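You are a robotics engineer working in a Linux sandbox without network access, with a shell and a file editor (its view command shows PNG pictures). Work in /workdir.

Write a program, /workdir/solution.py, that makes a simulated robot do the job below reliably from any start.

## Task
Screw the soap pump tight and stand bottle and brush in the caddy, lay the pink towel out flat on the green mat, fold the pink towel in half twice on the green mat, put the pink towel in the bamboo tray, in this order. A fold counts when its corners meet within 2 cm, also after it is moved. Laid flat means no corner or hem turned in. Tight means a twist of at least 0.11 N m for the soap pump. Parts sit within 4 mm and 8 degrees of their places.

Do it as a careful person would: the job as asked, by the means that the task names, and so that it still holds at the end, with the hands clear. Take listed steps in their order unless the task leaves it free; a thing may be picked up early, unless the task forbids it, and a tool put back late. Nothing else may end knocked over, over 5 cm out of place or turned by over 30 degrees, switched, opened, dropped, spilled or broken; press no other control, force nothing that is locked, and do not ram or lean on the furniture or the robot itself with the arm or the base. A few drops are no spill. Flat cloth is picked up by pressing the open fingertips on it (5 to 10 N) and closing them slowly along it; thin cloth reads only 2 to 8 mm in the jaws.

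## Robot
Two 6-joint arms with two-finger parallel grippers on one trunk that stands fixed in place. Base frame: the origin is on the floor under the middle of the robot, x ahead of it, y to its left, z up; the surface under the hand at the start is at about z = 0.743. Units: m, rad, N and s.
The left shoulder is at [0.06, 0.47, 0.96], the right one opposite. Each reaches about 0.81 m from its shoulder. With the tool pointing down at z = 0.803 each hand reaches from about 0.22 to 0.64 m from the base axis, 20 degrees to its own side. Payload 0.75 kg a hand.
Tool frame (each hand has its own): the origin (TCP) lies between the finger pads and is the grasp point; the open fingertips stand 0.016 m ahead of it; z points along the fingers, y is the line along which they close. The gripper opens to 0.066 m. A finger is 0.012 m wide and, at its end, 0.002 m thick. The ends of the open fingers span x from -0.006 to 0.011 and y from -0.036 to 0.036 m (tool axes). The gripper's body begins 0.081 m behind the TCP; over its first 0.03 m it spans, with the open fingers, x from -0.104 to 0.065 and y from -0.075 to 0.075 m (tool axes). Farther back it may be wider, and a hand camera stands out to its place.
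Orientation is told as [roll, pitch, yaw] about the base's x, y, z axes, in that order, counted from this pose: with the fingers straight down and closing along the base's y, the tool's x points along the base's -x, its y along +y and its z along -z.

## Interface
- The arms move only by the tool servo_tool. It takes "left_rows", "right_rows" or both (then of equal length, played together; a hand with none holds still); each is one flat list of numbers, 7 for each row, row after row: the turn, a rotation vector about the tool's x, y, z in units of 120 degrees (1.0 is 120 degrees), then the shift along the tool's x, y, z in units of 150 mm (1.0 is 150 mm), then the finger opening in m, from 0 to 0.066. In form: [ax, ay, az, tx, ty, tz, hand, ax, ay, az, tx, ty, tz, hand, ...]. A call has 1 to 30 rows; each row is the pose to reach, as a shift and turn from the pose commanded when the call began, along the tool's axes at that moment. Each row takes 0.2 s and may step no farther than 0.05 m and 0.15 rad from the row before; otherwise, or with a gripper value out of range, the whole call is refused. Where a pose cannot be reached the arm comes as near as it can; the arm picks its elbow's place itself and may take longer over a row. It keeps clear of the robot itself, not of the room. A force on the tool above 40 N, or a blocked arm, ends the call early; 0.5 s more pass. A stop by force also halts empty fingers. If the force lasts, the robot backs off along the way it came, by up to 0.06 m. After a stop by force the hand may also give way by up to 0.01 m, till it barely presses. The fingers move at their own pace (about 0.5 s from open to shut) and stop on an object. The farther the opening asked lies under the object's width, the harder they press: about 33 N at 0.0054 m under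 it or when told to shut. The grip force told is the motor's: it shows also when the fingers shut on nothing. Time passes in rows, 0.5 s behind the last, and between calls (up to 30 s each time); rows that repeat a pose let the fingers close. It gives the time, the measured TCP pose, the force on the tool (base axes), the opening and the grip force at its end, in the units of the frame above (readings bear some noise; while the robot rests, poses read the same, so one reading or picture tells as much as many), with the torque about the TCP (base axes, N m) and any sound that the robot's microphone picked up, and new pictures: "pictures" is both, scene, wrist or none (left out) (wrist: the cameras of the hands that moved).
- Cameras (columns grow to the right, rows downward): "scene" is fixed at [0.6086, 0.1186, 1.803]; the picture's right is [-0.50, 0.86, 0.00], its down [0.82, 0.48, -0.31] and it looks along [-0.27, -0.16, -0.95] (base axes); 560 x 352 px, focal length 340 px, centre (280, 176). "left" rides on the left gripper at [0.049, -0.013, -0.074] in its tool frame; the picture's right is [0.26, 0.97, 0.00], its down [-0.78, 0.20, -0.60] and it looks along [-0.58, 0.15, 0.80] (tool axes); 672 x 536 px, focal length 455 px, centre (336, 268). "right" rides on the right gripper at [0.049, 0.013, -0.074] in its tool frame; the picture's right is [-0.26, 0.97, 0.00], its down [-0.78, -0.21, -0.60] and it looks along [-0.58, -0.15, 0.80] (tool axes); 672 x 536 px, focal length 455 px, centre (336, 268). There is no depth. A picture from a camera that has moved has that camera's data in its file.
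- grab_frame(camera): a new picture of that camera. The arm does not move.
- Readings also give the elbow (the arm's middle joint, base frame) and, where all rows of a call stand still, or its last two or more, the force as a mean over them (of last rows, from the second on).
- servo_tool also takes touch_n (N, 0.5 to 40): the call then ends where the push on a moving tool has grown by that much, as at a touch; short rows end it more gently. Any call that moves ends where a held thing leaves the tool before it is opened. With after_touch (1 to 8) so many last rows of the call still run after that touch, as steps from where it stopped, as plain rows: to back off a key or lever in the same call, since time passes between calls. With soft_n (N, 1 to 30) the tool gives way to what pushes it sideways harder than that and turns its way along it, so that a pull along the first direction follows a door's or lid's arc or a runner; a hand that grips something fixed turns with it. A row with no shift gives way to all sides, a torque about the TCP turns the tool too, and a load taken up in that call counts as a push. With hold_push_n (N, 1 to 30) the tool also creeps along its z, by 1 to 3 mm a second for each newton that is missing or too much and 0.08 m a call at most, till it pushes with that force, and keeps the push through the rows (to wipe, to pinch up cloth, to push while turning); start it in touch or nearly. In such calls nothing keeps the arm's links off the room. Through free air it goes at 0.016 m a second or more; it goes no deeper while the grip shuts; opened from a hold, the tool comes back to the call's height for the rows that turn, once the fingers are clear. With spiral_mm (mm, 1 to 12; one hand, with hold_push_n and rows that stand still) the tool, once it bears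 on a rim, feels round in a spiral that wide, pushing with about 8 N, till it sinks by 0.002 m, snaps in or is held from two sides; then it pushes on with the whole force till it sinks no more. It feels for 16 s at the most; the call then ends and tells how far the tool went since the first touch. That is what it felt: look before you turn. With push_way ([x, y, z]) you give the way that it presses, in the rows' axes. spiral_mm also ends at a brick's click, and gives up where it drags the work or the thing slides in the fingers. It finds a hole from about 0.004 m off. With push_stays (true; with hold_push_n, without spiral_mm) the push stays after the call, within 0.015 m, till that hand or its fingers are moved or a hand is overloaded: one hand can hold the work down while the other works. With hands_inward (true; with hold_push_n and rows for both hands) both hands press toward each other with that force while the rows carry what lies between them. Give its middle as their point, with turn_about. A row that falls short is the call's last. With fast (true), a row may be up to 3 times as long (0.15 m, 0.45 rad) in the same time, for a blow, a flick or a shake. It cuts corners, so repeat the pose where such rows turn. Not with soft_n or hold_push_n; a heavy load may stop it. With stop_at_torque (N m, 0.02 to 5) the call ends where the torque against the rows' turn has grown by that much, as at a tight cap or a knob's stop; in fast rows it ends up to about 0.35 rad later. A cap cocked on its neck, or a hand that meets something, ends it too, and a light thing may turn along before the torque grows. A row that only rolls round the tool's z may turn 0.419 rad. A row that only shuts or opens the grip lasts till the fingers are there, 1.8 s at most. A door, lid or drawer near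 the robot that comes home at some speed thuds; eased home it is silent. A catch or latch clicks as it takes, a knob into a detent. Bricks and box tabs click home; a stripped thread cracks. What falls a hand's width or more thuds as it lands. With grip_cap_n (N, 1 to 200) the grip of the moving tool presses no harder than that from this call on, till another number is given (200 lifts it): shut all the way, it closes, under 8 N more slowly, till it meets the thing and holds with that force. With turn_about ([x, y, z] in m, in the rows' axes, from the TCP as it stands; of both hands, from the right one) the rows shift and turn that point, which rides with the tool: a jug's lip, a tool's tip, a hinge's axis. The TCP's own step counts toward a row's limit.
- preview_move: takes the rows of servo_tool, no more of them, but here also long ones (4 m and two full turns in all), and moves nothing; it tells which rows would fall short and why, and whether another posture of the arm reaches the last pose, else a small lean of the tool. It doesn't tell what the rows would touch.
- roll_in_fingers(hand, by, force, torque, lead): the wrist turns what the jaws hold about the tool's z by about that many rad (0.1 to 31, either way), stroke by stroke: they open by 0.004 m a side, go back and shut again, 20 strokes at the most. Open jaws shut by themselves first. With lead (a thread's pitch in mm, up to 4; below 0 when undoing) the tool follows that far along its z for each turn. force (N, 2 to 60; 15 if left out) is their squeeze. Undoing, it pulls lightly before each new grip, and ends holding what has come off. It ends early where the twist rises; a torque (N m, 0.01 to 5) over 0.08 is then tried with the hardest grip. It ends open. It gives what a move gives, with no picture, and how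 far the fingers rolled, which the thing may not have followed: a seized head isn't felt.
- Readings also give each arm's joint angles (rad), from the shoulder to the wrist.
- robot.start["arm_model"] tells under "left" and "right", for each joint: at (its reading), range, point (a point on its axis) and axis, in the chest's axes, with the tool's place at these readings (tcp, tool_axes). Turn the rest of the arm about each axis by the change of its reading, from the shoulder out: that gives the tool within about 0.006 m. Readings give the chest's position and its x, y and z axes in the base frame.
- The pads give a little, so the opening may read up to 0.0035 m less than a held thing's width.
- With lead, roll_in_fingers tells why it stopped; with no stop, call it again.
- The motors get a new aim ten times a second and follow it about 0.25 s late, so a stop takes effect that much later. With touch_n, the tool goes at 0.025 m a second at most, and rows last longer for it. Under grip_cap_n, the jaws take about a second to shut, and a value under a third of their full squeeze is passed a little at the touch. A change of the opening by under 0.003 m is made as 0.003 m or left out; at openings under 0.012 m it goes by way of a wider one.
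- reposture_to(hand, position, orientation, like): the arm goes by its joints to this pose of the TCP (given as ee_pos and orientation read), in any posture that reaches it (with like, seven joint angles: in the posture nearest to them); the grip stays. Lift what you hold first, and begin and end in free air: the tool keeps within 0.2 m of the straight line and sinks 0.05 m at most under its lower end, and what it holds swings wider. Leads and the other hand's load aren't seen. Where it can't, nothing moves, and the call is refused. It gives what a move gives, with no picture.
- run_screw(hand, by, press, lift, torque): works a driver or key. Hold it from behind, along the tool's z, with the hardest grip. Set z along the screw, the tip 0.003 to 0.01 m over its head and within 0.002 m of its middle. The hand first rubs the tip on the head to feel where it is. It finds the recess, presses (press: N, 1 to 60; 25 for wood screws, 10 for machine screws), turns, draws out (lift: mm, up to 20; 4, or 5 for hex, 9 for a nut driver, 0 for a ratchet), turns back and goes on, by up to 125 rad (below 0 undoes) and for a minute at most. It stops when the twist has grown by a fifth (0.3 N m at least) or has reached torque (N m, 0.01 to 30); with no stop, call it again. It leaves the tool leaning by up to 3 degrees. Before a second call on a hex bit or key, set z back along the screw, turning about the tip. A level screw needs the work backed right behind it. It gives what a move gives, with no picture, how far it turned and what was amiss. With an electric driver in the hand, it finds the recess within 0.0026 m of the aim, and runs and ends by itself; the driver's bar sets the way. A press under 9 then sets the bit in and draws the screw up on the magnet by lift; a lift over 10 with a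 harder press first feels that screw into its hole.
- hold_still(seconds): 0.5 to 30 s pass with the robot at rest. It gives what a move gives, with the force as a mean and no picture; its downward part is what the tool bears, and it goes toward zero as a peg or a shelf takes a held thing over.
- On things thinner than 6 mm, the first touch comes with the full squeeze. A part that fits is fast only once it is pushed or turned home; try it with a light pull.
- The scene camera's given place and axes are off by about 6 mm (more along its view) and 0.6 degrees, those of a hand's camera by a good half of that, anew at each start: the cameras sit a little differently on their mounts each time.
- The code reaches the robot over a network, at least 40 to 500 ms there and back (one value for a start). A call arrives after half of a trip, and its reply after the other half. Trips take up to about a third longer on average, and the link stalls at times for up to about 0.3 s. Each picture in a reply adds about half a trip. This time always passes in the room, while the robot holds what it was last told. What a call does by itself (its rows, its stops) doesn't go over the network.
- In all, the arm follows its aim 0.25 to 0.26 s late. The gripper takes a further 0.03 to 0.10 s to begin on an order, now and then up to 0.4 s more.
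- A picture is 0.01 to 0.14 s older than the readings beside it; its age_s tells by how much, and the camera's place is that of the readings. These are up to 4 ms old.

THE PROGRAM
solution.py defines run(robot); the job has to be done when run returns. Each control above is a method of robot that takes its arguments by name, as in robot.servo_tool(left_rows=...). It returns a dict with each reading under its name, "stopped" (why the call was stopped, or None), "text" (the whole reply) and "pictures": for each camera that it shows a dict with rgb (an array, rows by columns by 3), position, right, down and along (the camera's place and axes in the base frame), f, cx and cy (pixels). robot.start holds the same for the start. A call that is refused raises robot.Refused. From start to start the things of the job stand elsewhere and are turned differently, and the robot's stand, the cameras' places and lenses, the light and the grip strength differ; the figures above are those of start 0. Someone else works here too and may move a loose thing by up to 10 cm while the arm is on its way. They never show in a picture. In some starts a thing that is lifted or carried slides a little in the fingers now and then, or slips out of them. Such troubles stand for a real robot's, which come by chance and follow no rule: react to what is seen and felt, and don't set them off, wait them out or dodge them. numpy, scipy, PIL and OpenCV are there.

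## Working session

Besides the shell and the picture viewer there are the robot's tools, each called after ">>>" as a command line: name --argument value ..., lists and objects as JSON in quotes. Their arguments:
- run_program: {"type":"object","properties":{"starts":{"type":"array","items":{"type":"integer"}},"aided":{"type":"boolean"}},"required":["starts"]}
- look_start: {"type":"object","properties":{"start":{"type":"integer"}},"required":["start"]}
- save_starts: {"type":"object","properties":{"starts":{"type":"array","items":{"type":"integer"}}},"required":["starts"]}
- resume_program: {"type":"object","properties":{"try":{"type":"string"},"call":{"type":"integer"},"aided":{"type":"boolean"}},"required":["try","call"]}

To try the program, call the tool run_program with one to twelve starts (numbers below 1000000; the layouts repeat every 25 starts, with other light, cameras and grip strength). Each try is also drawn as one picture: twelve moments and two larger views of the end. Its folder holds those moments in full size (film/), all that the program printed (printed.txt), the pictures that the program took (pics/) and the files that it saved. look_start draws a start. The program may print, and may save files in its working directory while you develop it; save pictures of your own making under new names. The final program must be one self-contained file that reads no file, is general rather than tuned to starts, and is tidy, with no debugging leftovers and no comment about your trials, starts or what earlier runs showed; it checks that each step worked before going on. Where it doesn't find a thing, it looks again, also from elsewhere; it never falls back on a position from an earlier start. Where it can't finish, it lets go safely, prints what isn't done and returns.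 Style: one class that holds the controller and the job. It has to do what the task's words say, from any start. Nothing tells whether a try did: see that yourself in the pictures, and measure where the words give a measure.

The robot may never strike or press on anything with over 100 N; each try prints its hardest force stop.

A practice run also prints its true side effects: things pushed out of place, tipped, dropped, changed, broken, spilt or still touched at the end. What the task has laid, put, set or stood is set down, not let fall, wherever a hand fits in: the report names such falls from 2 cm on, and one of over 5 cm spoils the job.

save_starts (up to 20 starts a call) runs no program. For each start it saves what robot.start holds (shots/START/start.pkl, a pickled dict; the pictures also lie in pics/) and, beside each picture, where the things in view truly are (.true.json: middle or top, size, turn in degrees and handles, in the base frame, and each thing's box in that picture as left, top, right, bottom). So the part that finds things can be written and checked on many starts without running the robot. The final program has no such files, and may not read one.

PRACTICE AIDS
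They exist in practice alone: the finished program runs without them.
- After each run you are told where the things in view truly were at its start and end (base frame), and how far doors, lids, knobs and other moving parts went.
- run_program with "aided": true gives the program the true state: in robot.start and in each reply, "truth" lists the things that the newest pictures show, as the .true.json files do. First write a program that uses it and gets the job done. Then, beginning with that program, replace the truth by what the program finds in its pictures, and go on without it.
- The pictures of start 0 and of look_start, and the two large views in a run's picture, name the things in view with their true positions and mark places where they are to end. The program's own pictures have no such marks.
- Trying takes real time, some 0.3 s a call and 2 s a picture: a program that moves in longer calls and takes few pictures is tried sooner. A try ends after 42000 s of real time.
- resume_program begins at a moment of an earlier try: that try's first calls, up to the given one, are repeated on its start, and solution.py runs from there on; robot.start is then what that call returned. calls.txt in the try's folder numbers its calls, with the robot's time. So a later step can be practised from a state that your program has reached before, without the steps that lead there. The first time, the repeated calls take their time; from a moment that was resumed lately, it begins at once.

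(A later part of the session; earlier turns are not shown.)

```bash
cd /workdir/dev; cat src/p_towel.py | tail -n +301; cat src/z_run.py; cat devbase.py; cat exp/all1.py exp/pm4.py
```

```text
        self.laid_by = side

    def shake_out(self, sheet):
        """Finds opposite corners, lays the towel down by them, and changes one for a corner of a long edge."""
        span, middle = self.take_diagonal(sheet), self.mat[1] - 0.03
        self.lay_down({hand: np.array([0.51, middle + SIDE[hand] * span / 2, MAT_Z + 0.02]) for hand in HANDS}, level(0), 0.25)
        hand, tip = top_flap(self.look("scene"), middle)
        self.release_cloth({hand: level(SIDE[hand] * np.pi / 2)}, 0.05)
        for _ in range(3):
            view = self.watch(hand, at_height(tip, MAT_Z), 0.33)
            tip, inward = cloth_tip(cloth_map([view], MAT_Z + 0.005)[0], level(SIDE[hand] * np.radians(160)), tip)
            self.say("flap", hand, mm(tip), inward)
            if self.pinch({hand: self.edge_grip(hand, tip + 0.006 * inward, -inward, 0.054, freedom=0.6)}):
                return self.lay_out(-1, 0.39, 0.016, 0.278)
        raise RuntimeError("the towel's corner could not be picked up")

    def lift_edge(self, corners, side, layer=1):
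        """Takes a long edge of the first or second layer by its two corners. Returns the way along it."""
        along = unit(corners["left"] - corners["right"])
        outward = side * np.cross(along, UP)
        grips = {hand: self.edge_grip(hand, corners[hand] - SIDE[hand] * INSET * along, outward, layer=layer) for hand in HANDS}
        self.come_over(grips)
        if not self.pinch(grips):
            self.trace({hand: [grip.middles[-1] + 0.008 * UP] for hand, grip in grips.items()})
            self.release_cloth(dict.fromkeys(HANDS, outward), 0.04, 0.03)
            raise RuntimeError("the towel's corners could not be picked up")
        self.tw()
        return along

    def lay_again(self, corners, side, layer=1):
        """Lifts the towel by the two free corners of a long edge, so that whatever is turned in falls open."""
        along = self.lift_edge(corners, side, layer)
        span = min(norm(self.fingertip("left") - self.fingertip("right")) + 0.02, TOWEL[1] + 0.008 - 2 * INSET)
        swing = about_z(self.mat[2] + np.pi / 2 - heading(along))
        self.lay_out(side, span, 0.012, 0.255, {hand: swing @ self.unleaned(hand) for hand in HANDS})

    def spread_towel(self):
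        """Returns the towel once it lies flat on the mat."""
        side = 1
        for _ in range(6):
            sheet = self.survey()
            if lies_flat(sheet) and np.all(np.abs(sheet.points - self.on_mat(0, 0))[:, :2] < MAT_HALF + 0.004):
                return sheet
            sides = [one for one in (side, -side) if has_open_edge(sheet, one)]
            if sides:
                self.lay_again({hand: sheet.corners[sides[0], SIDE[hand]] for hand in HANDS}, sides[0])
            else:
                self.shake_out(sheet)
            side = -sides[0] if sides else 1
        raise RuntimeError("the towel does not come to lie flat")

    def drop_towel(self):
        """After a step has failed: lowers what the hands still hold onto the mat, and lets go."""
        holding = [hand for hand in HANDS if self.arm[hand].opening == 0]
        for hand in HANDS:
            if hand not in holding:
                self.set_fingers(hand, OPEN)
                self.rise(hand)
                self.park(hand)
        if holding:
            spots = {hand: self.on_mat(0, SIDE[hand] * (0.03 + 0.05 * len(holding))) for hand in holding}
            self.rise(*holding)
            self.turn_down({hand: spot + 0.3 * UP for hand, spot in spots.items()})
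            self.trace({hand: [spot + 0.05 * UP] for hand, spot in spots.items()})
            self.release_cloth({hand: SIDE[hand] * level(np.pi / 2) for hand in holding}, OPEN)

    # ------------------------------------------------------------ folding the towel

    def inspect_fold(self, bases, ways, layers):
        """Looks down on the corners of a fold, whose lowest layer is expected at these places.

        Returns for each the corner of the top layer, that of all layers together, and their gap both ways."""
        corners = {}
        for hand, view in self.inspect(bases).items():
            base = at_height(bases[hand], MAT_Z + 0.75 * layers * LAYER)
            top, outer = stack_corner(view, base - 0.005 * ways[hand].sum(0), ways[hand])
            seen, known = ways[hand] @ (outer - top), ways[hand] @ (base - top)
            gap = np.where(seen > layers * LAYER / 2, seen, np.minimum(known, seen))
            self.say("gap", hand, view.n, [mm(v).tolist() for v in (top, outer, base, seen, known, norm(gap))]); self.mark("check")
            corners[hand] = SimpleNamespace(top=top, outer=outer, gap=gap)
        return corners

    def fold_long(self, sheet):
        """Carries the far corners over onto the near ones, which are drawn along a little. Returns how they meet."""
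        first = self.lift_edge({hand: sheet.corners[1, SIDE[hand]] for hand in HANDS}, 1)
        along = unit(sheet.corners[-1, 1] - sheet.corners[-1, -1])
        across, paths = np.cross(along, UP), {}
        middle = (sheet.corners[-1, 1] + sheet.corners[-1, -1]) / 2 + (0.011 if self.laid_by > 0 else 0.002) * across
        for hand in HANDS:
            start = self.fingertip(hand)
            end = middle + SIDE[hand] * (0.216 - INSET) * along + (0.0415 + 0.003 * SIDE[hand]) * across
            paths[hand] = [at_height(start + share * (end - start), MAT_Z + height)
                           for share, height in ((0.3, 0.085), (0.55, 0.095), (0.8, 0.06), (0.95, 0.028), (1, 0.018))]
        swing = about_z(heading(along) - heading(first))
        self.carry_cloth(paths, {hand: [swing @ self.unleaned(hand)] * 5 for hand in HANDS}, 0.02)
        self.release_cloth(dict.fromkeys(HANDS, -across), 0.05)
        return self.inspect_fold({hand: middle + SIDE[hand] * TOWEL[1] / 2 * along for hand in HANDS},
                                 {hand: np.array([-across, SIDE[hand] * along]) for hand in HANDS}, 2)

    def spread_and_fold(self):
        """Lays the towel flat and folds it once, and opens it again until the corners meet well. Returns their places."""
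        for _ in range(4):
            self.steps_done = 3
            sheet = self.spread_towel()
            self.steps_done = 4
            self.note_flat()  #dev
            corners = self.fold_long(sheet)
            if all(abs(corner.gap[0]) < 0.013 and norm(corner.gap) < 0.018 for corner in corners.values()):
                return {hand: corner.outer for hand, corner in corners.items()}
            self.say("REOPEN")
            self.lay_again({hand: corner.top for hand, corner in corners.items()}, -1, layer=2)
        raise RuntimeError("the corners of the folded towel do not meet")

    def fold_across(self, corners):
        """Carries the left end of the doubled towel over onto its right end. Returns the place of its four corners."""
        along = unit(corners["left"] - corners["right"])
        across = np.cross(along, UP)
        grips = {"left": self.edge_grip("left", corners["left"] + 0.055 * across - 0.002 * along, along, roll=0.17, layer=2)}
        self.park("right")
        self.come_over(grips)
        if not self.pinch(grips):
            raise RuntimeError("the towel could not be picked up")
        axes = self.unleaned("left")
        apex = np.array([self.fingertip("left")[0], 0.235, MAT_Z + 0.22])
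        self.carry_cloth({"left": [at_height(self.fingertip("left"), MAT_Z + 0.14), apex, apex - 0.06 * along - 0.02 * UP]},
                         {"left": [axes] * 3}, 0.025)
        base = sheet_of(cloth_map([self.look("scene")], MAT_Z + LAYER)[0] & (GRID[..., 1] < 0.06))
        ways, axes = -base.axes.T[[1, 0]], about_z(heading(base.axes[:, 1]) - heading(along)) @ axes
        corner = base.corners[-1, -1] + 0.003 * ways.sum(0)
        self.say("base", mm(corner), mm(base.size)); self.mark("apex")
        end = at_height(corner - np.array([0.046, 0.058]) @ ways, MAT_Z + 0.028)
        self.carry_cloth({"left": [end - 0.03 * ways[0] + 0.025 * UP, end, end]}, {"left": [axes] * 3}, 0.02)
        self.follow({"left": [self.arm["left"].goal]})
        self.release_cloth({"left": ways[0]}, self.width("left") + 0.03, 0.027)
        self.park("left")
        corner = self.inspect_fold({"right": corner}, {"right": ways}, 4)["right"]
        if norm(corner.gap) > 0.019:
            raise RuntimeError(f"the corners of the folded towel lie {1000 * norm(corner.gap):.0f} mm apart")
        return corner.outer

    # ------------------------------------------------------------ putting the towel away

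    def find_tray(self):
        """The middle of the tray's floor, and its axes with x pointing away from the robot."""
        if not (self.notice(self.look("scene"), TRAY)
                or self.notice(self.watch("right", self.on_mat(0, -0.39), 0.45, 0.1, 0.0), TRAY)):
            raise RuntimeError("the bamboo tray was not found")
        origin, frame = self.things[TRAY.name]
        return origin + 0.006 * UP, about_z(wrap(heading(frame[:, 0]), np.pi))

    def take_stack(self, sheet, corner):
        """Sets the fingers on the mat on both sides of the four corners, slides them up to the hems, and gathers them."""
        inward = unit(sheet.axes[:, 0] + sheet.axes[:, 1])
        middles = at_height(corner, MAT_Z) + np.outer([0.02, 0.029], inward)
        axes = self.pinch_axes("right", middles[1], heading(inward) + np.pi / 2, margin=0.008)
        grip = SimpleNamespace(middles=middles + 0.005 * abs(axes[2, 0]) * UP, axes=axes, span=OPEN,
                               lift=0.025 * (UP + 0.3 * inward), firm=0.4)
        self.say("corner", mm(corner), mm(grip.middles[-1]), axes[:, 2]); self.mark("before")
        self.come_over({"right": grip})
        if not self.pinch({"right": grip}, 10):
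            raise RuntimeError("the folded towel could not be picked up")
        return grip

    def stow(self, corner):
        """Lifts the folded towel by its four corners and lays it in the tray, the open end away from the robot."""
        sheet = self.survey(4)
        if sheet.area > 0.31 * TOWEL.prod():
            raise RuntimeError("the towel's layers do not lie on each other")
        floor, frame = self.find_tray()
        grip = self.take_stack(sheet, corner)
        here, swing = at_height(grip.middles[-1], MAT_Z), frame @ about_z(np.pi / 2) @ sheet.axes.T
        pull, drop = unit(here - sheet.middle), 0.135 + norm(here - sheet.middle)
        pitched = turn(0.45 * np.cross(pull, UP)) @ grip.axes
        self.carry_cloth({"right": [here - 0.04 * pull + 0.14 * UP, here - 0.06 * pull + (drop + 0.04) * UP]},
                         {"right": [pitched] * 2}, 0.025)
        self.mark("hanging")
        middle = floor + frame @ [-0.01, 0.003, 0]
        end = middle + swing @ (grip.middles[-1] - sheet.middle)
        path = [at_height(end, floor[2] + height) - back * swing @ pull
                for back, height in ((drop, drop + 0.04), (drop - 0.005, drop - 0.005), (0.1, 0.105), (0.03, 0.035))]
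        self.carry_cloth({"right": path + [end + 0.006 * UP]}, {"right": [swing @ pitched] * 3 + [swing @ grip.axes] * 2}, 0.025)
        self.mark("over")
        self.slide_fingers({"right": [end + 0.004 * UP] * 5}, 0.058)
        self.rise("right")
        self.check_stowed(middle + swing @ (corner - sheet.middle), floor, frame)

    def check_stowed(self, corner, floor, frame):
        """Makes sure that the corners still meet and that all of the towel lies within the tray's rim."""
        view, ways = self.inspect({"right": corner})["right"], np.array([frame[:, 0], -frame[:, 1]])
        top, outer = stack_corner(view, corner - 0.005 * ways.sum(0), ways)
        self.say("gap tray", view.n, [mm(v).tolist() for v in (top, outer, corner, ways @ (outer - top), norm(outer - top))]); self.mark("moved")
        self.side_looks(top, outer, floor, frame)  #dev
        if norm(outer - top) > 0.0165:
            raise RuntimeError("the corners of the folded towel have shifted")
        sheet = self.survey(4)
        if self.notice(self.look("scene"), TRAY, track=True):
            floor, frame = self.things[TRAY.name]
        reach = np.percentile(np.abs((sheet.points - floor) @ frame)[:, :2], 99.5, axis=0)
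        self.say("reach", mm(reach))
        if sheet.area > 0.31 * TOWEL.prod() or np.any(reach > TRAY_HALF + 0.008):
            raise RuntimeError("the towel does not lie folded within the tray")

    def put_towel_away(self):
        corner = self.fold_across(self.spread_and_fold())
        self.steps_done = 5
        self.stow(corner)
        self.steps_done = 6

    # ------------------------------------------------------------ the whole job

    def persist(self, recover, step, *arguments, attempts=4):
        """Does a step. Where it fails, gets the hands free and begins the step anew."""
        for attempt in range(1, attempts + 1):
            self.retrying = attempt > 1
            try:
                return step(*arguments)
            except Exception as failure:
                self.trouble(failure)  #dev
                print(f"Attempt {attempt} to {STEPS[self.steps_done]} failed: {failure}.")
                try:
                    recover()
                except Exception:
                    self.stand_down()
        raise RuntimeError(f"{attempts} attempts have failed")

    def stand_down(self):
        """Opens both hands, and takes them up and out of the way."""
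        self.cargo = None
        for hand in HANDS:
            with suppress(Exception):
                self.set_fingers(hand, OPEN)
                self.rise(hand)
                self.park(hand)

    def work(self):
        try:
            self.persist(self.stand_down, self.calibrate, attempts=2)
            self.fill_caddy()
            self.persist(self.drop_towel, self.put_towel_away, attempts=10)
            print("The job is done.")
        except Exception as failure:
            self.stand_down()
            print(f"Stopped: {failure}. Not done: {'; '.join(STEPS[self.steps_done:])}.")


def run(robot):
    Job(robot).work()
# ======================= development only =======================
import pickle, time, os, sys
np.set_printoptions(precision=4,suppress=True,linewidth=170)
def mm(v): return np.round(np.asarray(v)*1000,1)
OPTIONS={}
class TimeUp(BaseException): pass
class Dev(Job):
    cap=4500; cycle=0
    def __init__(self,robot):
        self.resumed=robot.start['time_s']>0.5
        self.t0=time.time(); self.lags=[]; self.views=[]; self.verbose=False
        if self.resumed:
            s0=pickle.load(open('/workdir/shots/0/start.pkl','rb')); real=robot.start
            robot.start={**s0,**real,'pictures':s0['pictures'],'arm_model':s0['arm_model']}
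        super().__init__(robot)
        try: self.variant=int(os.getcwd().split('start')[-1])
        except Exception: self.variant=0
        self.key='%.4f_%.4f_%.1f'%(robot.start['left_ee_pos'][0],robot.start['right_ee_pos'][1],robot.start['pictures'].get('scene',{}).get('f',0))
        self.truths={t['name']:t for t in robot.start.get('truth',[])}
    def say(self,*a):
        with open('log.txt','a') as f: print('[%5.1f]'%self.reading['time_s'],*a,file=f)
        if a and str(a[0]).isupper() and a[0]!='TOWEL': print('[%5.1f r%4.0f]'%(self.reading['time_s'],time.time()-self.t0),*a,flush=True)
    def truth(self,name,cam='scene'):
        if cam: self.look(cam)
        return self.truths.get(name)
    def look(self,name):
        v=super().look(name)
        for t in self.reading.get('truth',[]): self.truths[t['name']]=t
        d={k:w for k,w in vars(v).items() if k!='rgb'}; d['t']=self.reading['time_s']; d['truth']=self.reading.get('truth'); d['n']=len(self.views)
        d['pose']={h:self.pose(h) for h in HANDS}; d['white']=self.white.get(name); d['mat']=self.mat; d['width']={h:self.width(h) for h in HANDS}
        os.makedirs('v',exist_ok=True); cv2.imwrite('v/%03d_%s.png'%(d['n'],name),v.rgb[...,::-1]); self.views.append(d); v.n=d['n']
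        pickle.dump(self.views,open('views.pkl','wb')); return v
    def follow(self,paths,openings=None,free=True,**o):
        if time.time()-self.t0>self.cap: raise TimeUp()
        before={h:self.read_joints(h) for h in paths}
        s=super().follow(paths,openings,free,**o)
        for h in paths:
            a=self.arm[h]
            if not s and not o and free: self.lags.append((h,before[h],self.read_joints(h),a.command.copy(),a.way.copy(),np.array(paths[h][-2] if len(paths[h])>1 else before[h])-paths[h][-1]))
            if self.verbose or s: self.say(h,len(paths[h]),'at',mm(self.pose(h)[0]),'err',mm(self.pose(h)[0]-forward(a.links,paths[h][-1])[0]),'F',self.reading[h+'_contact_force'],'w',mm(self.width(h)),(s or '')[:200])
        return s
    def state(self,name):
        pickle.dump({k:v for k,v in vars(self).items() if k not in('variant','robot','reading','t0','views','lags','resumed')},open(name+'.pkl','wb')); self.say('state',name,'time',self.reading['time_s'])
    def restore(self,path): vars(self).update(pickle.load(open('/workdir/runs/'+path+'.pkl','rb')))
    def adopt(self,path,sync=HANDS):
        self.restore(path)
        for h in HANDS:
            a=self.arm[h]; q=self.read_joints(h); a.goal=self.joints(h); a.command=q-sag_and_friction(a.links,q)[0]; a.way=np.zeros(6); a.bias*=0
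            a.opening=self.width(h) if self.width(h)>.02 else 0.
            if h in sync: self.resync(h)
    def quick(self):
        f='/workdir/dev/cal/'+self.key+'.pkl'
        if os.path.exists(f):
            c=pickle.load(open(f,'rb')); self.mat,self.scene_error,self.white=c[:3]
            for h in HANDS:
                self.resync(h); self.arm[h].offset,self.arm[h].camera=c[3][h]; self.arm[h].goal=self.arm[h].goal+self.arm[h].offset
            self.follow({h:self.line(h,at_height(self.goal(h)[0],1.05)) for h in HANDS}); self.park(*HANDS)
        else:
            self.calibrate()
            pickle.dump((self.mat,self.scene_error,self.white,{h:(self.arm[h].offset,self.arm[h].camera) for h in HANDS}),open('cal_'+self.key+'.pkl','wb'))
        self.say('mat',self.mat)
    def tw(self):
        t=self.truth('pink towel')
        if t: self.say('TOWEL',np.int32(mm(t['own_corners'])).tolist(),t['lies_open'],t['top_z'],'tips',[np.int32(mm(self.pose(h)[0]+self.pose(h)[1]@FINGERTIP)).tolist() for h in HANDS],[float(mm(self.width(h))) for h in HANDS])
        return t
    def mark(self,name):
        t=self.truth('pink towel')
        if t: self.say('@'+name,[np.round(mm(t['own_corners']),1).tolist(),{h:mm(self.pose(h)[0]+self.pose(h)[1]@FINGERTIP).tolist() for h in HANDS},{h:float(mm(self.width(h))) for h in HANDS}])
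    def true_pose(self,shape):
        t=self.truths.get({'brush':'nail brush','caddy':'stone caddy',FILLED.name:'stone caddy','tray':'bamboo tray',DISPENSER.name:'soap bottle'}.get(shape.name,shape.name))
        return t
    def seen(self,shape,pose,quality=None,before=None):
        t=self.true_pose(shape)
        if pose is None: self.say('  see',shape.name,'NONE'); return
        c=placed(pose,np.array({'soap pump':[.0055,0,.0215],'caddy':[0,0,.017],FILLED.name:[0,0,.017],'brush':[0,0,.033],'tray':[0,0,.011]}.get(shape.name,[0,0,.054])))
        self.say('  see',shape.name,mm(pose[0]).tolist(),'tilt %.0f'%np.degrees(np.arccos(np.clip(pose[1][2,2],-1,1))),'err',t and mm(c-t['centre']).tolist(),'' if quality is None else 'q %.2f'%quality,'' if before is None else 'moved %s'%mm(pose[0]-before[0]).tolist())
    def truth_line(self,*shapes):
        if not self.truths: return
        self.look('left'); self.say('  true',*[(s.name[-5:],np.int32(mm(t['centre'])).tolist(),t['yaw'],t['tilt']) for s in shapes for t in [self.true_pose(s)] if t],'F',self.reading['left_contact_force'],'T',self.reading['left_ft_torque'])
    def option(self,name,*values):
        v=values[OPTIONS.get(name,lambda n,c:0)(self.variant,self.cycle)%len(values)]; self.say('option',name,v); return v
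    def pushing(self): return self.variant%3!=2
    def tail(self):
        return ' | '.join(l for l in self.reading['text'].split('\n') if not l.startswith(('left_','right_','chest','time_s','truth')))[:500]
    def done(self): pickle.dump(self.lags,open('lags.pkl','wb'))
    order=None
    def note_flat(self):
        t=self.truth('pink towel')
        if t:
            C=np.array(t['own_corners']); self.order=[int(np.argmax(C[:,:2]@w)) for w in ([-1,-1],[1,-1],[1,1],[-1,1])]
            self.say('FLAT',t['lies_open'],self.laid_by); self.say('order',self.order); self.mark('flat')
        self.state('flat%d'%self.cycle)
    def report(self,name):
        t=self.truth('pink towel')
        if not t or not self.order: return
        C=np.array(t['own_corners'])[self.order]; D=norm(C[:,None,:2]-C[:,:2])
        if name=='FOLD1': self.say(name,np.int32(mm([C[2]-C[3],C[1]-C[0]])).tolist())
        else: self.say(name,mm(D.max()),np.int32(mm(C-C[0])).tolist())
    def fold_long(self,*a):
        try: return super().fold_long(*a)
        finally: self.report('FOLD1'); self.state('fold1_%d'%self.cycle)
    def fold_across(self,*a):
        try: self.corner=super().fold_across(*a); return self.corner
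        finally: self.report('FOLD2'); self.state('fold2_%d'%self.cycle)
    def stow(self,*a):
        try: return super().stow(*a)
        finally: self.report('TRAY')
    def trouble(self,e):
        import traceback
        self.say('RETRY',repr(e),[f.name for f in traceback.extract_tb(e.__traceback__)][1:]); self.tw()
        if self.steps_done>=3: self.cycle+=1
    def probe(self,name,spot):
        axes=tool_axes(self.outward('right',spot)); rows=[]
        self.trace({'right':[spot+.06*UP,spot+.034*UP]},{'right':[axes]*2},openings={'right':.014})
        for height in np.arange(.028 if name!='floor' else .01,-.013,-.003):
            self.trace({'right':[spot+height*UP]},{'right':[axes]},.008,free=False)
            rest=placed(self.pose('right'),FINGERTIP)[2]-spot[2]; rows.append([float(mm(height)),float(mm(rest)),self.reading['right_contact_force'][2]])
            if rest-height>.009: break
        self.say('probe',name,[mm(spot).tolist(),rows]); self.trace({'right':[spot+.06*UP]},{'right':[axes]})
    def side_looks(self,top,outer,floor,frame):
        yaw=heading(frame[:,0]); self.say('side',[mm(floor).tolist(),round(float(yaw),3)])
        for distance,slant,bearing in ((.22,.95,1.5+yaw),(.17,.85,2.7)):
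            try: self.say('sideview',self.watch('right',outer,distance,slant,bearing).n)
            except RuntimeError: pass
        c=at_height(top,floor[2]); self.travel('right',c+.15*UP,tool_axes(self.outward('right',c)))
        for name,d in (('corner',[-.022,.022,0]),('edge',[-.022,.11,0]),('middle',[-.15,.08,0])): self.probe(name,c+frame@d)
        if self.variant%2: self.probe('floor',at_height(floor+frame@[.128,0,0],floor[2]))
        self.rise('right'); self.mark('patted')
Failure=RuntimeError
def run(robot):
    j=Dev(robot); j.cap=7000
    j.how=[(0.,200),(-.28,200),(0.,10),(-.28,10)][j.variant%4]; j.say('STACK',j.how)
    try: j.work()
    except TimeUp: j.say('TIMEUP')
class P(Dev):
    pushed=False
    def topple(self,shape,h):
        self.pushed=True; self.locate(shape); foot=self.things[shape.name][0]; cols=self.columns(shape); opts=[]
        for a in np.radians(np.arange(0,360,20)+self.variant*7):
            w=level(a); land=foot+.07*w; start=foot-.05*w+h*UP; end=foot+.02*w+h*UP
            try: axes=self.reaching('left',end,self.reaching('left',start,tool_axes(self.outward('left',foot))))
            except RuntimeError: continue
            if all(self.has_room(p-axes@FINGERTIP,axes,.01,shape,.005) for p in (start,end)) and .27<land[0]<.62 and land[1]<.47:
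                opts.append((min(.07,(norm(cols[:,:2]-land[:2])-cols[:,3]).min())+.001*np.sin(a*3+self.variant),start,end,axes))
        if not opts: self.say('NOPUSH'); return
        _,start,end,axes=max(opts,key=lambda o:o[0])
        self.travel('left',start-axes@FINGERTIP,axes,.014); self.move('left',end-axes@FINGERTIP,step=.01); self.rise('left'); self.robot.hold_still(seconds=1.5)
        self.look('scene'); self.say('TOPPLED',self.true_pose(shape) and [self.true_pose(shape)[k] for k in ('centre','tilt','yaw')])
        raise RuntimeError('toppled')
    def screw_on_pump(self):
        if self.variant%4==0 and not self.pushed: self.topple(BOTTLE,.085)
        super().screw_on_pump()
    def stand_in_caddy(self,shape,caddy):
        if not self.pushed and self.variant%4==1: self.topple(DISPENSER,.1)
        if not self.pushed and self.variant%4==2 and shape is BRUSH: self.topple(BRUSH,.052)
        super().stand_in_caddy(shape,caddy); self.say('IN',shape.name)
def run(robot):
    j=P(robot); j.cap=2700
    try: j.quick(); j.fill_caddy(); j.say('DONE')
    except TimeUp: j.say('TIMEUP')
    except RuntimeError as e: j.say('FAILED',e); j.stand_down()
```

```bash
cd /workdir/dev; cat src/a_head.py src/c_cloth.py
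```

```text
"""Screws the pump on the soap bottle, fills the caddy, then spreads, folds and stows the towel."""
from contextlib import suppress
from itertools import combinations
from types import SimpleNamespace

import cv2
import numpy as np
from scipy.ndimage import binary_fill_holes, gaussian_filter, gaussian_filter1d, map_coordinates
from scipy.optimize import least_squares
from scipy.spatial.transform import Rotation

STEPS = ("screw the soap pump tight", "stand the bottle in the caddy", "stand the brush in the caddy",
         "lay the towel out flat", "fold the towel twice", "put the towel in the tray")
HANDS = ("left", "right")
SIDE = {"left": 1.0, "right": -1.0}
UP = np.array([0.0, 0.0, 1.0])
DOWNWARD = np.diag([-1.0, 1.0, -1.0])
OPEN = 0.066
TIP = 0.0165                # fingertips ahead of the TCP
PAD_X = 0.0025              # middle of the pads along the tool's x
TABLE_Z, MAT_Z = 0.740, 0.743
MAT_HALF = np.array([0.185, 0.26])
TRAY_HALF = np.array([0.145, 0.105])
TOWEL = np.array([0.297, 0.435])
LAYER = 0.006               # thickness of the towel
INSET = 0.018               # of a grip from the corner of the towel
FINGERTIP = np.array([0.0035, 0.0, TIP])
PRESS = 0.005               # aiming this far under a surface presses it with about 7 N
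SAFE_Z = 0.94               # above everything on the table
PLATFORM_X, PLATFORM_Z = 0.175, 0.84
BASE_RADIUS = 0.1           # kept free round each shoulder
CELL = 0.002                # of the map of the table
GRID = np.stack(np.meshgrid(np.arange(0.17, 0.87, CELL), np.arange(-0.64, 0.46, CELL), 0.0, indexing="ij"), -1)[:, :, 0]

# Straight edges of a finger as the hand's camera sees them (tool axes, y counted from the pad).
FINGER_EDGES = np.array([[[-1.25, 0.0, 16.5], [-21.7, 5.67, -40.0]],
                         [[-1.25, 0.0, 16.5], [2.8, 0.0, 16.7]],
                         [[8.42, 2.24, 16.9], [16.0, 17.8, -20.0]]]) / 1000
# Joint angles from which a hand's camera sees several edges of the mat.
SURVEY_POSTURES = np.array([[1.0, -0.3, 2.3, 0.0, 0.5, 2.0], [0.3, 0.6, 0.8, 0.9, 1.6, 1.5],
                            [1.1, -0.3, 2.3, -0.8, 1.0, 0.0], [0.0, 0.5, 1.4, 0.6, 1.9, -1.1],
                            [0.1, -0.7, 2.5, 0.5, 0.7, -2.6]])
PARK_POSTURE = np.array([-0.5, -0.45, 1.95, 0.0, 1.55, 0.0])
# Spots on the mat that suit the arms' reach: for the bottle, for whatever lies, and for small things that stand.
BOTTLE_SPOT, LYING_SPOT, STANDING_SPOT = np.array([[0.31, 0.03, MAT_Z], [0.35, 0.175, MAT_Z], [0.45, 0.11, MAT_Z]])


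# ---------------------------------------------------------------- geometry

def turn(vector):
    return cv2.Rodrigues(np.asarray(vector, float))[0]


def turn_of(matrix):
    return Rotation.from_matrix(matrix).as_rotvec()


def turn_between(first, second):
    axis = np.cross(first, second)
    return unit(axis) * np.arctan2(norm(axis), first @ second)


def resampled(rows, count):
    """So many rows in even steps along these, without the first."""
    times = np.linspace(0, len(rows) - 1, count + 1)[1:]
    return np.array([np.interp(times, np.arange(len(rows)), column) for column in rows.T]).T


def about_z(angle):
    c, s = np.cos(angle), np.sin(angle)
    return np.array([[c, -s, 0], [s, c, 0], [0, 0, 1]])


def about_y(angle):
    c, s = np.cos(angle), np.sin(angle)
    return np.array([[c, 0, s], [0, 1, 0], [-s, 0, c]])


def norm(vector):
    return np.linalg.norm(vector, axis=-1)


def unit(vector):
    return vector / (norm(vector)[..., None] + 1e-12)


def wrap(angle, period=2 * np.pi):
    return (angle + period / 2) % period - period / 2


def heading(vector):
    return np.arctan2(vector[1], vector[0])


def level(angle):
    return np.array([np.cos(angle), np.sin(angle), 0.0])


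def at_height(point, z):
    return np.array([point[0], point[1], z])


def tool_axes(yaw, lean=0.0, toward=None):
    """Fingers down and turned by yaw, then swung by lean toward a heading (default: the yaw)."""
    toward = yaw if toward is None else toward
    return turn(lean * level(toward - np.pi / 2)) @ about_z(yaw) @ DOWNWARD


def leanings(yaw, out, most):
    """Tool axes that face along a heading or against it, each after its cost. They lean outward, or along the heading."""
    return [(lean + 20 * flip + 0.1 * k, tool_axes(yaw + flip * np.pi, np.radians(lean), toward))
            for lean in range(0, most, 4) for flip in (0, 1) for k, toward in enumerate((out, yaw, yaw + np.pi))]


def arm_links(model, chest):
    """Link lengths and joint senses of an arm, from the robot's own description."""
    points, axes, angles = np.array(model["point"]), np.array(model["axis"]), np.array(model["at"])
    upper, fore, hand = points[3] - points[1], points[5] - points[3], model["tcp"] - points[5]
    sense = np.sign([axes[0, 2], 1, 1, axes[4] @ fore, 1, axes[6] @ hand])
    bend = np.arctan2(upper @ level(angles[0] * sense[0]), upper[2]) - angles[1]
    return SimpleNamespace(shoulder=points[1] + chest, upper=norm(upper), bend=bend, fore=norm(fore),
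                           hand=norm(hand), sense=sense, limits=np.delete(model["range"], 2, 0))


def arm_points(links, joints):
    """Elbow, wrist, TCP and tool axes at these joint angles."""
    a = joints * links.sense
    waist = about_z(a[0])
    elbow = links.shoulder + links.upper * (waist @ about_y(a[1] + links.bend))[:, 2]
    forearm = waist @ about_y(a[1] + a[2])
    wrist = elbow + links.fore * forearm[:, 2]
    axes = forearm @ about_z(a[3]) @ about_y(a[4]) @ about_z(a[5])
    return elbow, wrist, wrist + links.hand * axes[:, 2], axes


def forward(links, joints):
    return arm_points(links, joints)[2:]


def inverse(links, position, axes, near, margin=0.0):
    """The joint angles nearest to `near` that give this pose; None where there are none."""
    reach = position - links.hand * axes[:, 2] - links.shoulder
    radius, span = np.hypot(reach[0], reach[1]), norm(reach)
    cosine = (links.upper ** 2 + span ** 2 - links.fore ** 2) / (2 * links.upper * span)
    if abs(cosine) > 1:
        return None
    upper = np.arctan2(radius, reach[2]) - np.arccos(cosine)
    fore = np.arctan2(radius - links.upper * np.sin(upper), reach[2] - links.upper * np.cos(upper))
    rest = (about_z(heading(reach)) @ about_y(fore)).T @ axes
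    options = []
    for flip in (1, -1):
        roll = np.arctan2(flip * rest[1, 2], flip * rest[0, 2])
        pitch = flip * np.arccos(np.clip(rest[2, 2], -1, 1))
        spin = heading(((about_z(roll) @ about_y(pitch)).T @ rest)[:, 0])
        joints = links.sense * [heading(reach), upper - links.bend, fore - upper + links.bend, roll, pitch, spin]
        if np.all(joints > links.limits[:, 0] + margin) and np.all(joints < links.limits[:, 1] - margin):
            options.append(joints)
    return min(options, key=lambda joints: norm(joints - near), default=None)


def sag_and_friction(links, joints):
    """How far each soft joint hangs from its command, and half the width of its friction band."""
    elbow, wrist, tcp, _ = arm_points(links, joints)
    out = level(joints[0] * links.sense[0])
    r_elbow, r_wrist, r_tcp = ((point - links.shoulder) @ out for point in (elbow, wrist, tcp))
    on_shoulder = 7.6 * r_elbow + 7.6 * r_wrist + 3.9 * r_tcp
    on_elbow = 7.6 * (r_wrist - r_elbow) + 3.9 * (r_tcp - r_elbow)
    sag = np.array([0, 3.4 * on_shoulder, 1.5 * on_elbow, 0, 0, 0])
    band = np.array([3, 3 + 2.2 * abs(on_shoulder), 5 + 2 * abs(on_elbow), 4, 6, 4])
    return sag / 1000, band / 1000


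# ---------------------------------------------------------------- pictures

def project(view, points):
    local = (points - view.position) @ view.axes
    return local[..., :2] / np.maximum(local[..., 2:], 1e-3) * view.f + view.centre


def rays(view, pixels):
    flat = (np.asarray(pixels, float) - view.centre) / view.f
    return np.concatenate([flat, np.ones(flat.shape[:-1] + (1,))], -1) @ view.axes.T


def on_plane(view, pixels, z):
    ray = rays(view, pixels)
    return view.position + ray * ((z - view.position[2]) / np.minimum(ray[..., 2:], -1e-3))


def shifted(view, change):
    """The view with its camera moved and turned by a small change (base axes)."""
    return SimpleNamespace(**{**vars(view), "position": view.position + change[:3],
                              "axes": turn(change[3:6]) @ view.axes})


def sample(image, pixels):
    where = [pixels[..., 1], pixels[..., 0]]
    if image.ndim == 2:
        return map_coordinates(image, where, order=1, mode="nearest")
    return np.stack([map_coordinates(plane, where, order=1, mode="nearest") for plane in np.moveaxis(image, 2, 0)], -1)


def within(image, pixels, border=2):
    return np.all((pixels >= border) & (pixels <= np.array(image.shape[1::-1]) - 1 - border), axis=-1)


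def colours(rgb, white=1.0, blur=0.8):
    """Brightness, redness and blueness (both as logarithms against green) of a picture."""
    image = (cv2.GaussianBlur(rgb.astype(np.float32), (0, 0), blur) + 2) / np.float32(white)
    return image[..., 1], np.log(image[..., 0] / image[..., 1]), np.log(image[..., 2] / image[..., 1])


def opened(mask, size):
    return cv2.morphologyEx(mask.astype(np.uint8), cv2.MORPH_OPEN, np.ones((size, size), np.uint8))


def blobs(mask, least):
    """The connected parts of a mask with at least so many pixels, the largest first."""
    count, labels, stats, _ = cv2.connectedComponentsWithStats(mask.astype(np.uint8))
    order = sorted(range(1, count), key=lambda k: -stats[k, cv2.CC_STAT_AREA])
    return [labels == k for k in order if stats[k, cv2.CC_STAT_AREA] >= least]


def outline(mask):
    contours = cv2.findContours(mask.astype(np.uint8), cv2.RETR_EXTERNAL, cv2.CHAIN_APPROX_NONE)[0]
    return max(contours, key=len)[:, 0].astype(float)


def peak_places(profiles):
    """For each row, where its highest value lies, to a fraction of a sample."""
    best = np.clip(np.argmax(profiles, 1), 1, profiles.shape[1] - 2)
    before, top, after = (profiles[np.arange(len(best)), best + k] for k in (-1, 0, 1))
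    return best + np.clip(0.5 * (before - after) / np.minimum(before - 2 * top + after, -1e-9), -1, 1)


def green_mask(rgb):
    bright, red, blue = colours(rgb, blur=1.0)
    return opened((red + blue < -0.28) & (red < -0.08) & (red > -0.55) & (blue < -0.04) & (bright > 28), 5)


def mat_border(rgb, reach):
    """Pixels on the border between the green mat and the table, and the table's colour there."""
    image = cv2.GaussianBlur(rgb.astype(np.float32), (0, 0), 1.0) + 2
    steps = np.linspace(-reach, reach, 21)
    pixels, table = [np.zeros((0, 2))], [np.zeros((0, 3))]
    for part in blobs(green_mask(rgb), 1500):
        border = gaussian_filter1d(outline(part), 3, axis=0, mode="wrap")
        normal = unit(np.roll(border, -3, 0) - np.roll(border, 3, 0))[::5, ::-1] * [-1, 1]
        lines = border[::5, None] + normal[:, None] * steps[:, None]
        seen = sample(image, lines)
        inner, outer = seen[:, :3, 0].mean(1), seen[:, -4:].mean(1)
        good = within(rgb, lines).all(1) & (outer[:, 0] > 1.6 * inner) & (outer.max(1) < 1.3 * outer.min(1))
        place = (peak_places(np.gradient(seen[..., 0], axis=1)) - 10) * reach / 10
        pixels.append((border[::5] + normal * place[:, None])[good])
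        table.append(outer[good])
    return np.vstack(pixels), np.vstack(table)


def mat_corners(mat):
    flat = np.array([[-1, -1], [1, -1], [1, 1], [-1, 1]]) * MAT_HALF @ about_z(mat[2])[:2, :2].T + mat[:2]
    return np.c_[flat, np.full(4, MAT_Z)]


def border_misfit(view, pixels, mat):
    """Distance in pixels from each border pixel to the nearest edge of the mat."""
    corners = mat_corners(mat) - view.position
    planes = np.cross(corners, np.roll(corners, -1, 0))
    misfit = rays(view, pixels) @ (planes / norm((planes @ view.axes)[:, :2])[:, None]).T * view.f
    return misfit[np.arange(len(misfit)), np.argmin(np.abs(misfit), 1)]


def finger_edges(opening):
    edges = FINGER_EDGES + [0, opening / 2, 0]
    return np.vstack([edges, edges * [1, -1, 1]])


def fit_mount(camera, image):
    """Corrects a hand camera's place in the tool frame from the open fingers' outline in a picture."""
    edges, change = finger_edges(OPEN), np.zeros(6)
    which = np.repeat(np.arange(6), [40, 8, 40] * 2)
    along = np.concatenate([np.linspace(0.1, 1, 40), np.linspace(0.3, 1.6, 8), np.linspace(0.1, 1, 40)] * 2)
    points = edges[which, 0] + (edges[which, 1] - edges[which, 0]) * along[:, None]
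    inside = np.array([[0.004, sign * (OPEN / 2 + 0.003), -0.005] for sign in np.repeat([1, -1], 3)])

    def lines(view):
        ends = project(view, edges)
        normal = unit(ends[:, 1] - ends[:, 0])[:, ::-1] * [-1, 1]
        return ends[:, 0], normal * np.sign(np.sum((ends[:, 0] - project(view, inside)) * normal, 1))[:, None]

    for reach in (50, 20, 6, 3):
        view = shifted(camera, change)
        steps = np.arange(-reach, reach + 0.1, 0.5)
        start, normal = project(view, points), lines(view)[1][which]
        across = start[:, None] + normal[:, None] * steps[:, None]
        seen = sample(image, across)
        rise = np.gradient(np.log(seen + 10) if reach > 6 else seen, axis=1)
        good = within(image, start, 8) & (seen[:, -1] > 1.3 * seen.min(1))
        found = start + normal * (peak_places(rise) * 0.5 - reach)[:, None]

        def misfit(x):
            origin, outward = lines(shifted(camera, x))
            distance = np.sum((found - origin[which]) * outward[which], 1)
            return np.r_[distance[good], x / ([0.006] * 3 + [0.008] * 3)]

        change = least_squares(misfit, change, loss="soft_l1" if reach > 6 else "cauchy",
                               f_scale=max(reach / 20, 0.5), x_scale=0.002).x
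    return shifted(camera, change)



# ---------------------------------------------------------------- the towel in pictures

def finger_mask(view):
    """The part of a hand camera's picture that its own fingers hide."""
    mask = np.zeros(view.rgb.shape[:2], np.uint8)
    if view.name != "scene":
        for edges in finger_edges(view.opening).reshape(2, 3, 2, 3):
            ends = project(view.mount, edges)
            far = ends[:, 0] + 2000 * unit(ends[:, 1] - ends[:, 0])
            cv2.fillConvexPoly(mask, cv2.convexHull(np.int32([ends[0, 0], ends[2, 0], far[0], far[2]])), 1)
    return cv2.dilate(mask, np.ones((13, 13), np.uint8)) > 0


def pink_mask(view):
    bright, red, blue = colours(view.rgb, view.white)
    pink = (red > 0.12) & (red + blue > 0.14) & (blue > -0.12) & (bright * np.expm1(red) > 0.05)
    return (opened(pink, 3) > 0) & ~finger_mask(view)


def cloth_map(views, z):
    """Two maps of the table: where the towel is, and where it surely is not. Later views overrule earlier ones."""
    cloth, bare = np.zeros((2,) + GRID.shape[:2], bool)
    for view in views:
        pixels = project(view, GRID + z * UP)
        pink = pink_mask(view)
        bright = colours(view.rgb, view.white)[0]
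        clear = ((green_mask(view.rgb) > 0) | (bright > 0.5)) & ~finger_mask(view)
        known = cv2.morphologyEx((clear | pink).astype(np.uint8), cv2.MORPH_CLOSE, np.ones((7, 7), np.uint8))
        known = within(pink, pixels) & (sample(known.astype(np.float32), pixels) > 0.99)
        pink = sample(pink.astype(np.float32), pixels) > 0.5
        cloth, bare = np.where(known, pink, cloth), np.where(known, ~pink, bare)
    parts = blobs(cloth, 150)
    if not parts:
        raise RuntimeError("the towel is not in view")
    return binary_fill_holes(parts[0]), bare


def cloth_tip(cloth, direction, near=None):
    """The point of the cloth that lies farthest in a direction, and the way from it into the cloth."""
    points = GRID[cloth]
    if near is not None:
        points = points[norm(points[:, :2] - near[:2]) < 0.06]
    if len(points) < 50:
        raise RuntimeError("the towel's corner is not in view")
    for _ in range(2):
        tip = points[np.argsort(points @ direction)[-3:]].mean(0)
        direction = unit(tip - points[norm(points - tip) < 0.035].mean(0))
        points = points[norm(points - tip) < 0.05]
    return tip, -direction


def edge_strength(view, start, direction, z):
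    """How clearly an edge runs across the cloth from a point, about in a direction."""
    image = np.log(cv2.GaussianBlur(view.rgb.sum(2, dtype=np.float32), (0, 0), 0.6) + 10)
    inside = cv2.erode(pink_mask(view).astype(np.uint8), np.ones((5, 5), np.uint8)).astype(np.float32)
    best = 0.0
    for angle in heading(direction) + np.radians(np.arange(-14, 15, 2)):
        pixels = project(view, at_height(start, z) + np.arange(0.015, 0.06, 0.002)[:, None, None] * level(angle)
                         + np.arange(-0.006, 0.0061, 0.002)[:, None] * level(angle + np.pi / 2))
        weight = sample(inside, pixels).min(1)
        best = max(best, np.ptp(np.diff(sample(image, pixels), axis=1).T @ weight / (weight.sum() + 3)))
    return best


def top_flap(view, middle):
    """Of a towel laid down by two opposite corners: the side on which the upper flap's tip lies, and that tip.

    The upper flap's edge runs on across the lower one from the notch between the two tips."""
    cloth = cloth_map([view], MAT_Z + LAYER)[0]
    tips = {hand: cloth_tip(cloth & (SIDE[hand] * (GRID[..., 1] - middle) > 0), level(np.pi - 0.35 * SIDE[hand]))[0]
            for hand in HANDS}
    rim = GRID[tuple(np.int32(outline(cloth)).T[::-1])]
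    span = tips["left"] - tips["right"]
    share, depth = (rim - tips["right"]) @ span / (span @ span), (rim - tips["right"]) @ np.cross(unit(span), UP)
    notch = rim[np.argmax(np.where((share > 0.2) & (share < 0.8) & (depth < 0.11), depth, -1))]
    hand = max(HANDS, key=lambda hand: edge_strength(view, notch, notch - tips[hand], MAT_Z + LAYER))
    return hand, tips[hand]


def sheet_of(cloth):
    """The smallest rectangle round the cloth: its pose and size, and the cloth's own corners in it."""
    points = GRID[cloth] + MAT_Z * UP
    axes = about_z(wrap(np.radians(cv2.minAreaRect(np.float32(points[:, :2]))[2]), np.pi / 2))
    local = points @ axes
    low, high = np.percentile(local, [0.5, 99.5], axis=0)
    corners = {(i, k): points[np.argsort(local @ [i, k, 0])[-3:]].mean(0) for i in (-1, 1) for k in (-1, 1)}
    return SimpleNamespace(middle=axes @ (low + high) / 2, axes=axes, size=(high - low)[:2] / 0.99 + CELL,
                           corners=corners, points=points, area=len(points) * CELL ** 2)


def corner_angle(sheet, corner):
    """The angle between the cloth's two edges at a corner."""
    distance = norm(sheet.points - sheet.corners[corner])
    return np.sum((distance > 0.04) & (distance < 0.08)) * CELL ** 2 / ((0.08 ** 2 - 0.04 ** 2) / 2)


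def has_open_edge(sheet, side):
    """Whether a whole long edge with two free corners lies on the near (-1) or far (1) side."""
    length = norm(sheet.corners[side, 1] - sheet.corners[side, -1])
    return (sheet.area > 0.58 * TOWEL.prod() and abs(length - TOWEL[1] + 0.015) < 0.035
            and all(1.25 < corner_angle(sheet, (side, k)) < 2.0 for k in (-1, 1)))


def lies_flat(sheet):
    """Whether the cloth shows the towel's full size, with four sharp corners."""
    gaps = [norm(corner - sheet.middle - sheet.axes @ [i * TOWEL[0] / 2, k * TOWEL[1] / 2, 0])
            for (i, k), corner in sheet.corners.items()]
    return sheet.area > 0.975 * TOWEL.prod() and max(gaps) < 0.016


def stack_corner(view, guess, ways):
    """Near a guess, between hems that face two ways: the corner of the top layer, and that of all layers together.

    Seen from the top layer outward, its hem is the first place where the picture darkens sharply."""
    steps = np.arange(-0.08, 0.06, 0.0005)
    pixels = project(view, guess + steps[:, None, None] * ways[0] + steps[:, None] * ways[1])
    shade = np.log(sample(view.rgb.sum(2, dtype=np.float32), pixels) + 10)
    bare = sample(pink_mask(view).astype(np.float32), pixels) < 0.5
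    if bare[40:70, 40:70].mean() > 0.3 or bare[-30:, -30:].mean() < 0.7:
        raise RuntimeError("the towel's corner is not where it should be")
    hems = []
    for shade, bare in ((shade.T, bare.T), (shade, bare)):
        fall = np.maximum(-gaussian_filter(shade, (3, 1.3), order=(0, 1)), 0)
        sharp = fall - (np.roll(fall, 5, 1) + np.roll(fall, -5, 1)) / 2 > 0.016
        last = np.argmax(bare & (steps > -0.05), 1)
        hems.append(steps[[np.minimum(np.argmax((sharp | bare) & (steps > -0.05), 1) + 2, last), last]])
    corners = np.full((2, 2), -0.025)
    for k in (0, 1) * 3:
        along = steps - corners[0, 1 - k]
        for layer, band in enumerate((np.abs(along + 0.015) < 0.01, np.abs(along + 0.024) < 0.012)):
            places, reach = hems[k][layer, band], along[band]
            half = len(places) // 2
            slant = np.median((places[-half:] - places[:half]) / (reach[-half:] - reach[:half]))
            corners[layer, k] = np.clip(np.median(places - np.clip(slant, -0.2, 0.2) * reach), -0.04, 0.055)
    return guess + corners[0] @ ways, guess + corners.max(0) @ ways


def lowest_ray(view):
    """The line of sight to the lowest point of the hanging towel."""
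    parts = blobs(pink_mask(view), 500)
    if not parts:
        raise RuntimeError("the towel slipped from the fingers")
    ray = unit(rays(view, outline(parts[0])))
    return view.position, unit(ray[np.argsort(ray[:, 2])[:8]].mean(0))


def hanging_middle(view, tip, way, height):
    """The hanging towel's tip, shifted across a way of approach toward the middle of the cloth within a height over it."""
    ray = rays(view, np.argwhere(pink_mask(view))[::7, ::-1])
    offsets = view.position + ray * ((tip - view.position) @ way / (ray @ way))[:, None] - tip
    across = np.cross(way, UP)
    aside = np.r_[0, offsets[(offsets[:, 2] < height) & (norm(offsets) < 0.07)] @ across]
    return tip + np.clip(aside.mean(), -0.016, 0.016) * across


def meeting_point(lines, weights):
    """The point nearest to several lines, each given as (origin, direction)."""
    across = [weight * (np.eye(3) - np.outer(way, way)) for (_, way), weight in zip(lines, weights)]
    return np.linalg.solve(sum(across), sum(matrix @ origin for matrix, (origin, _) in zip(across, lines)))
```

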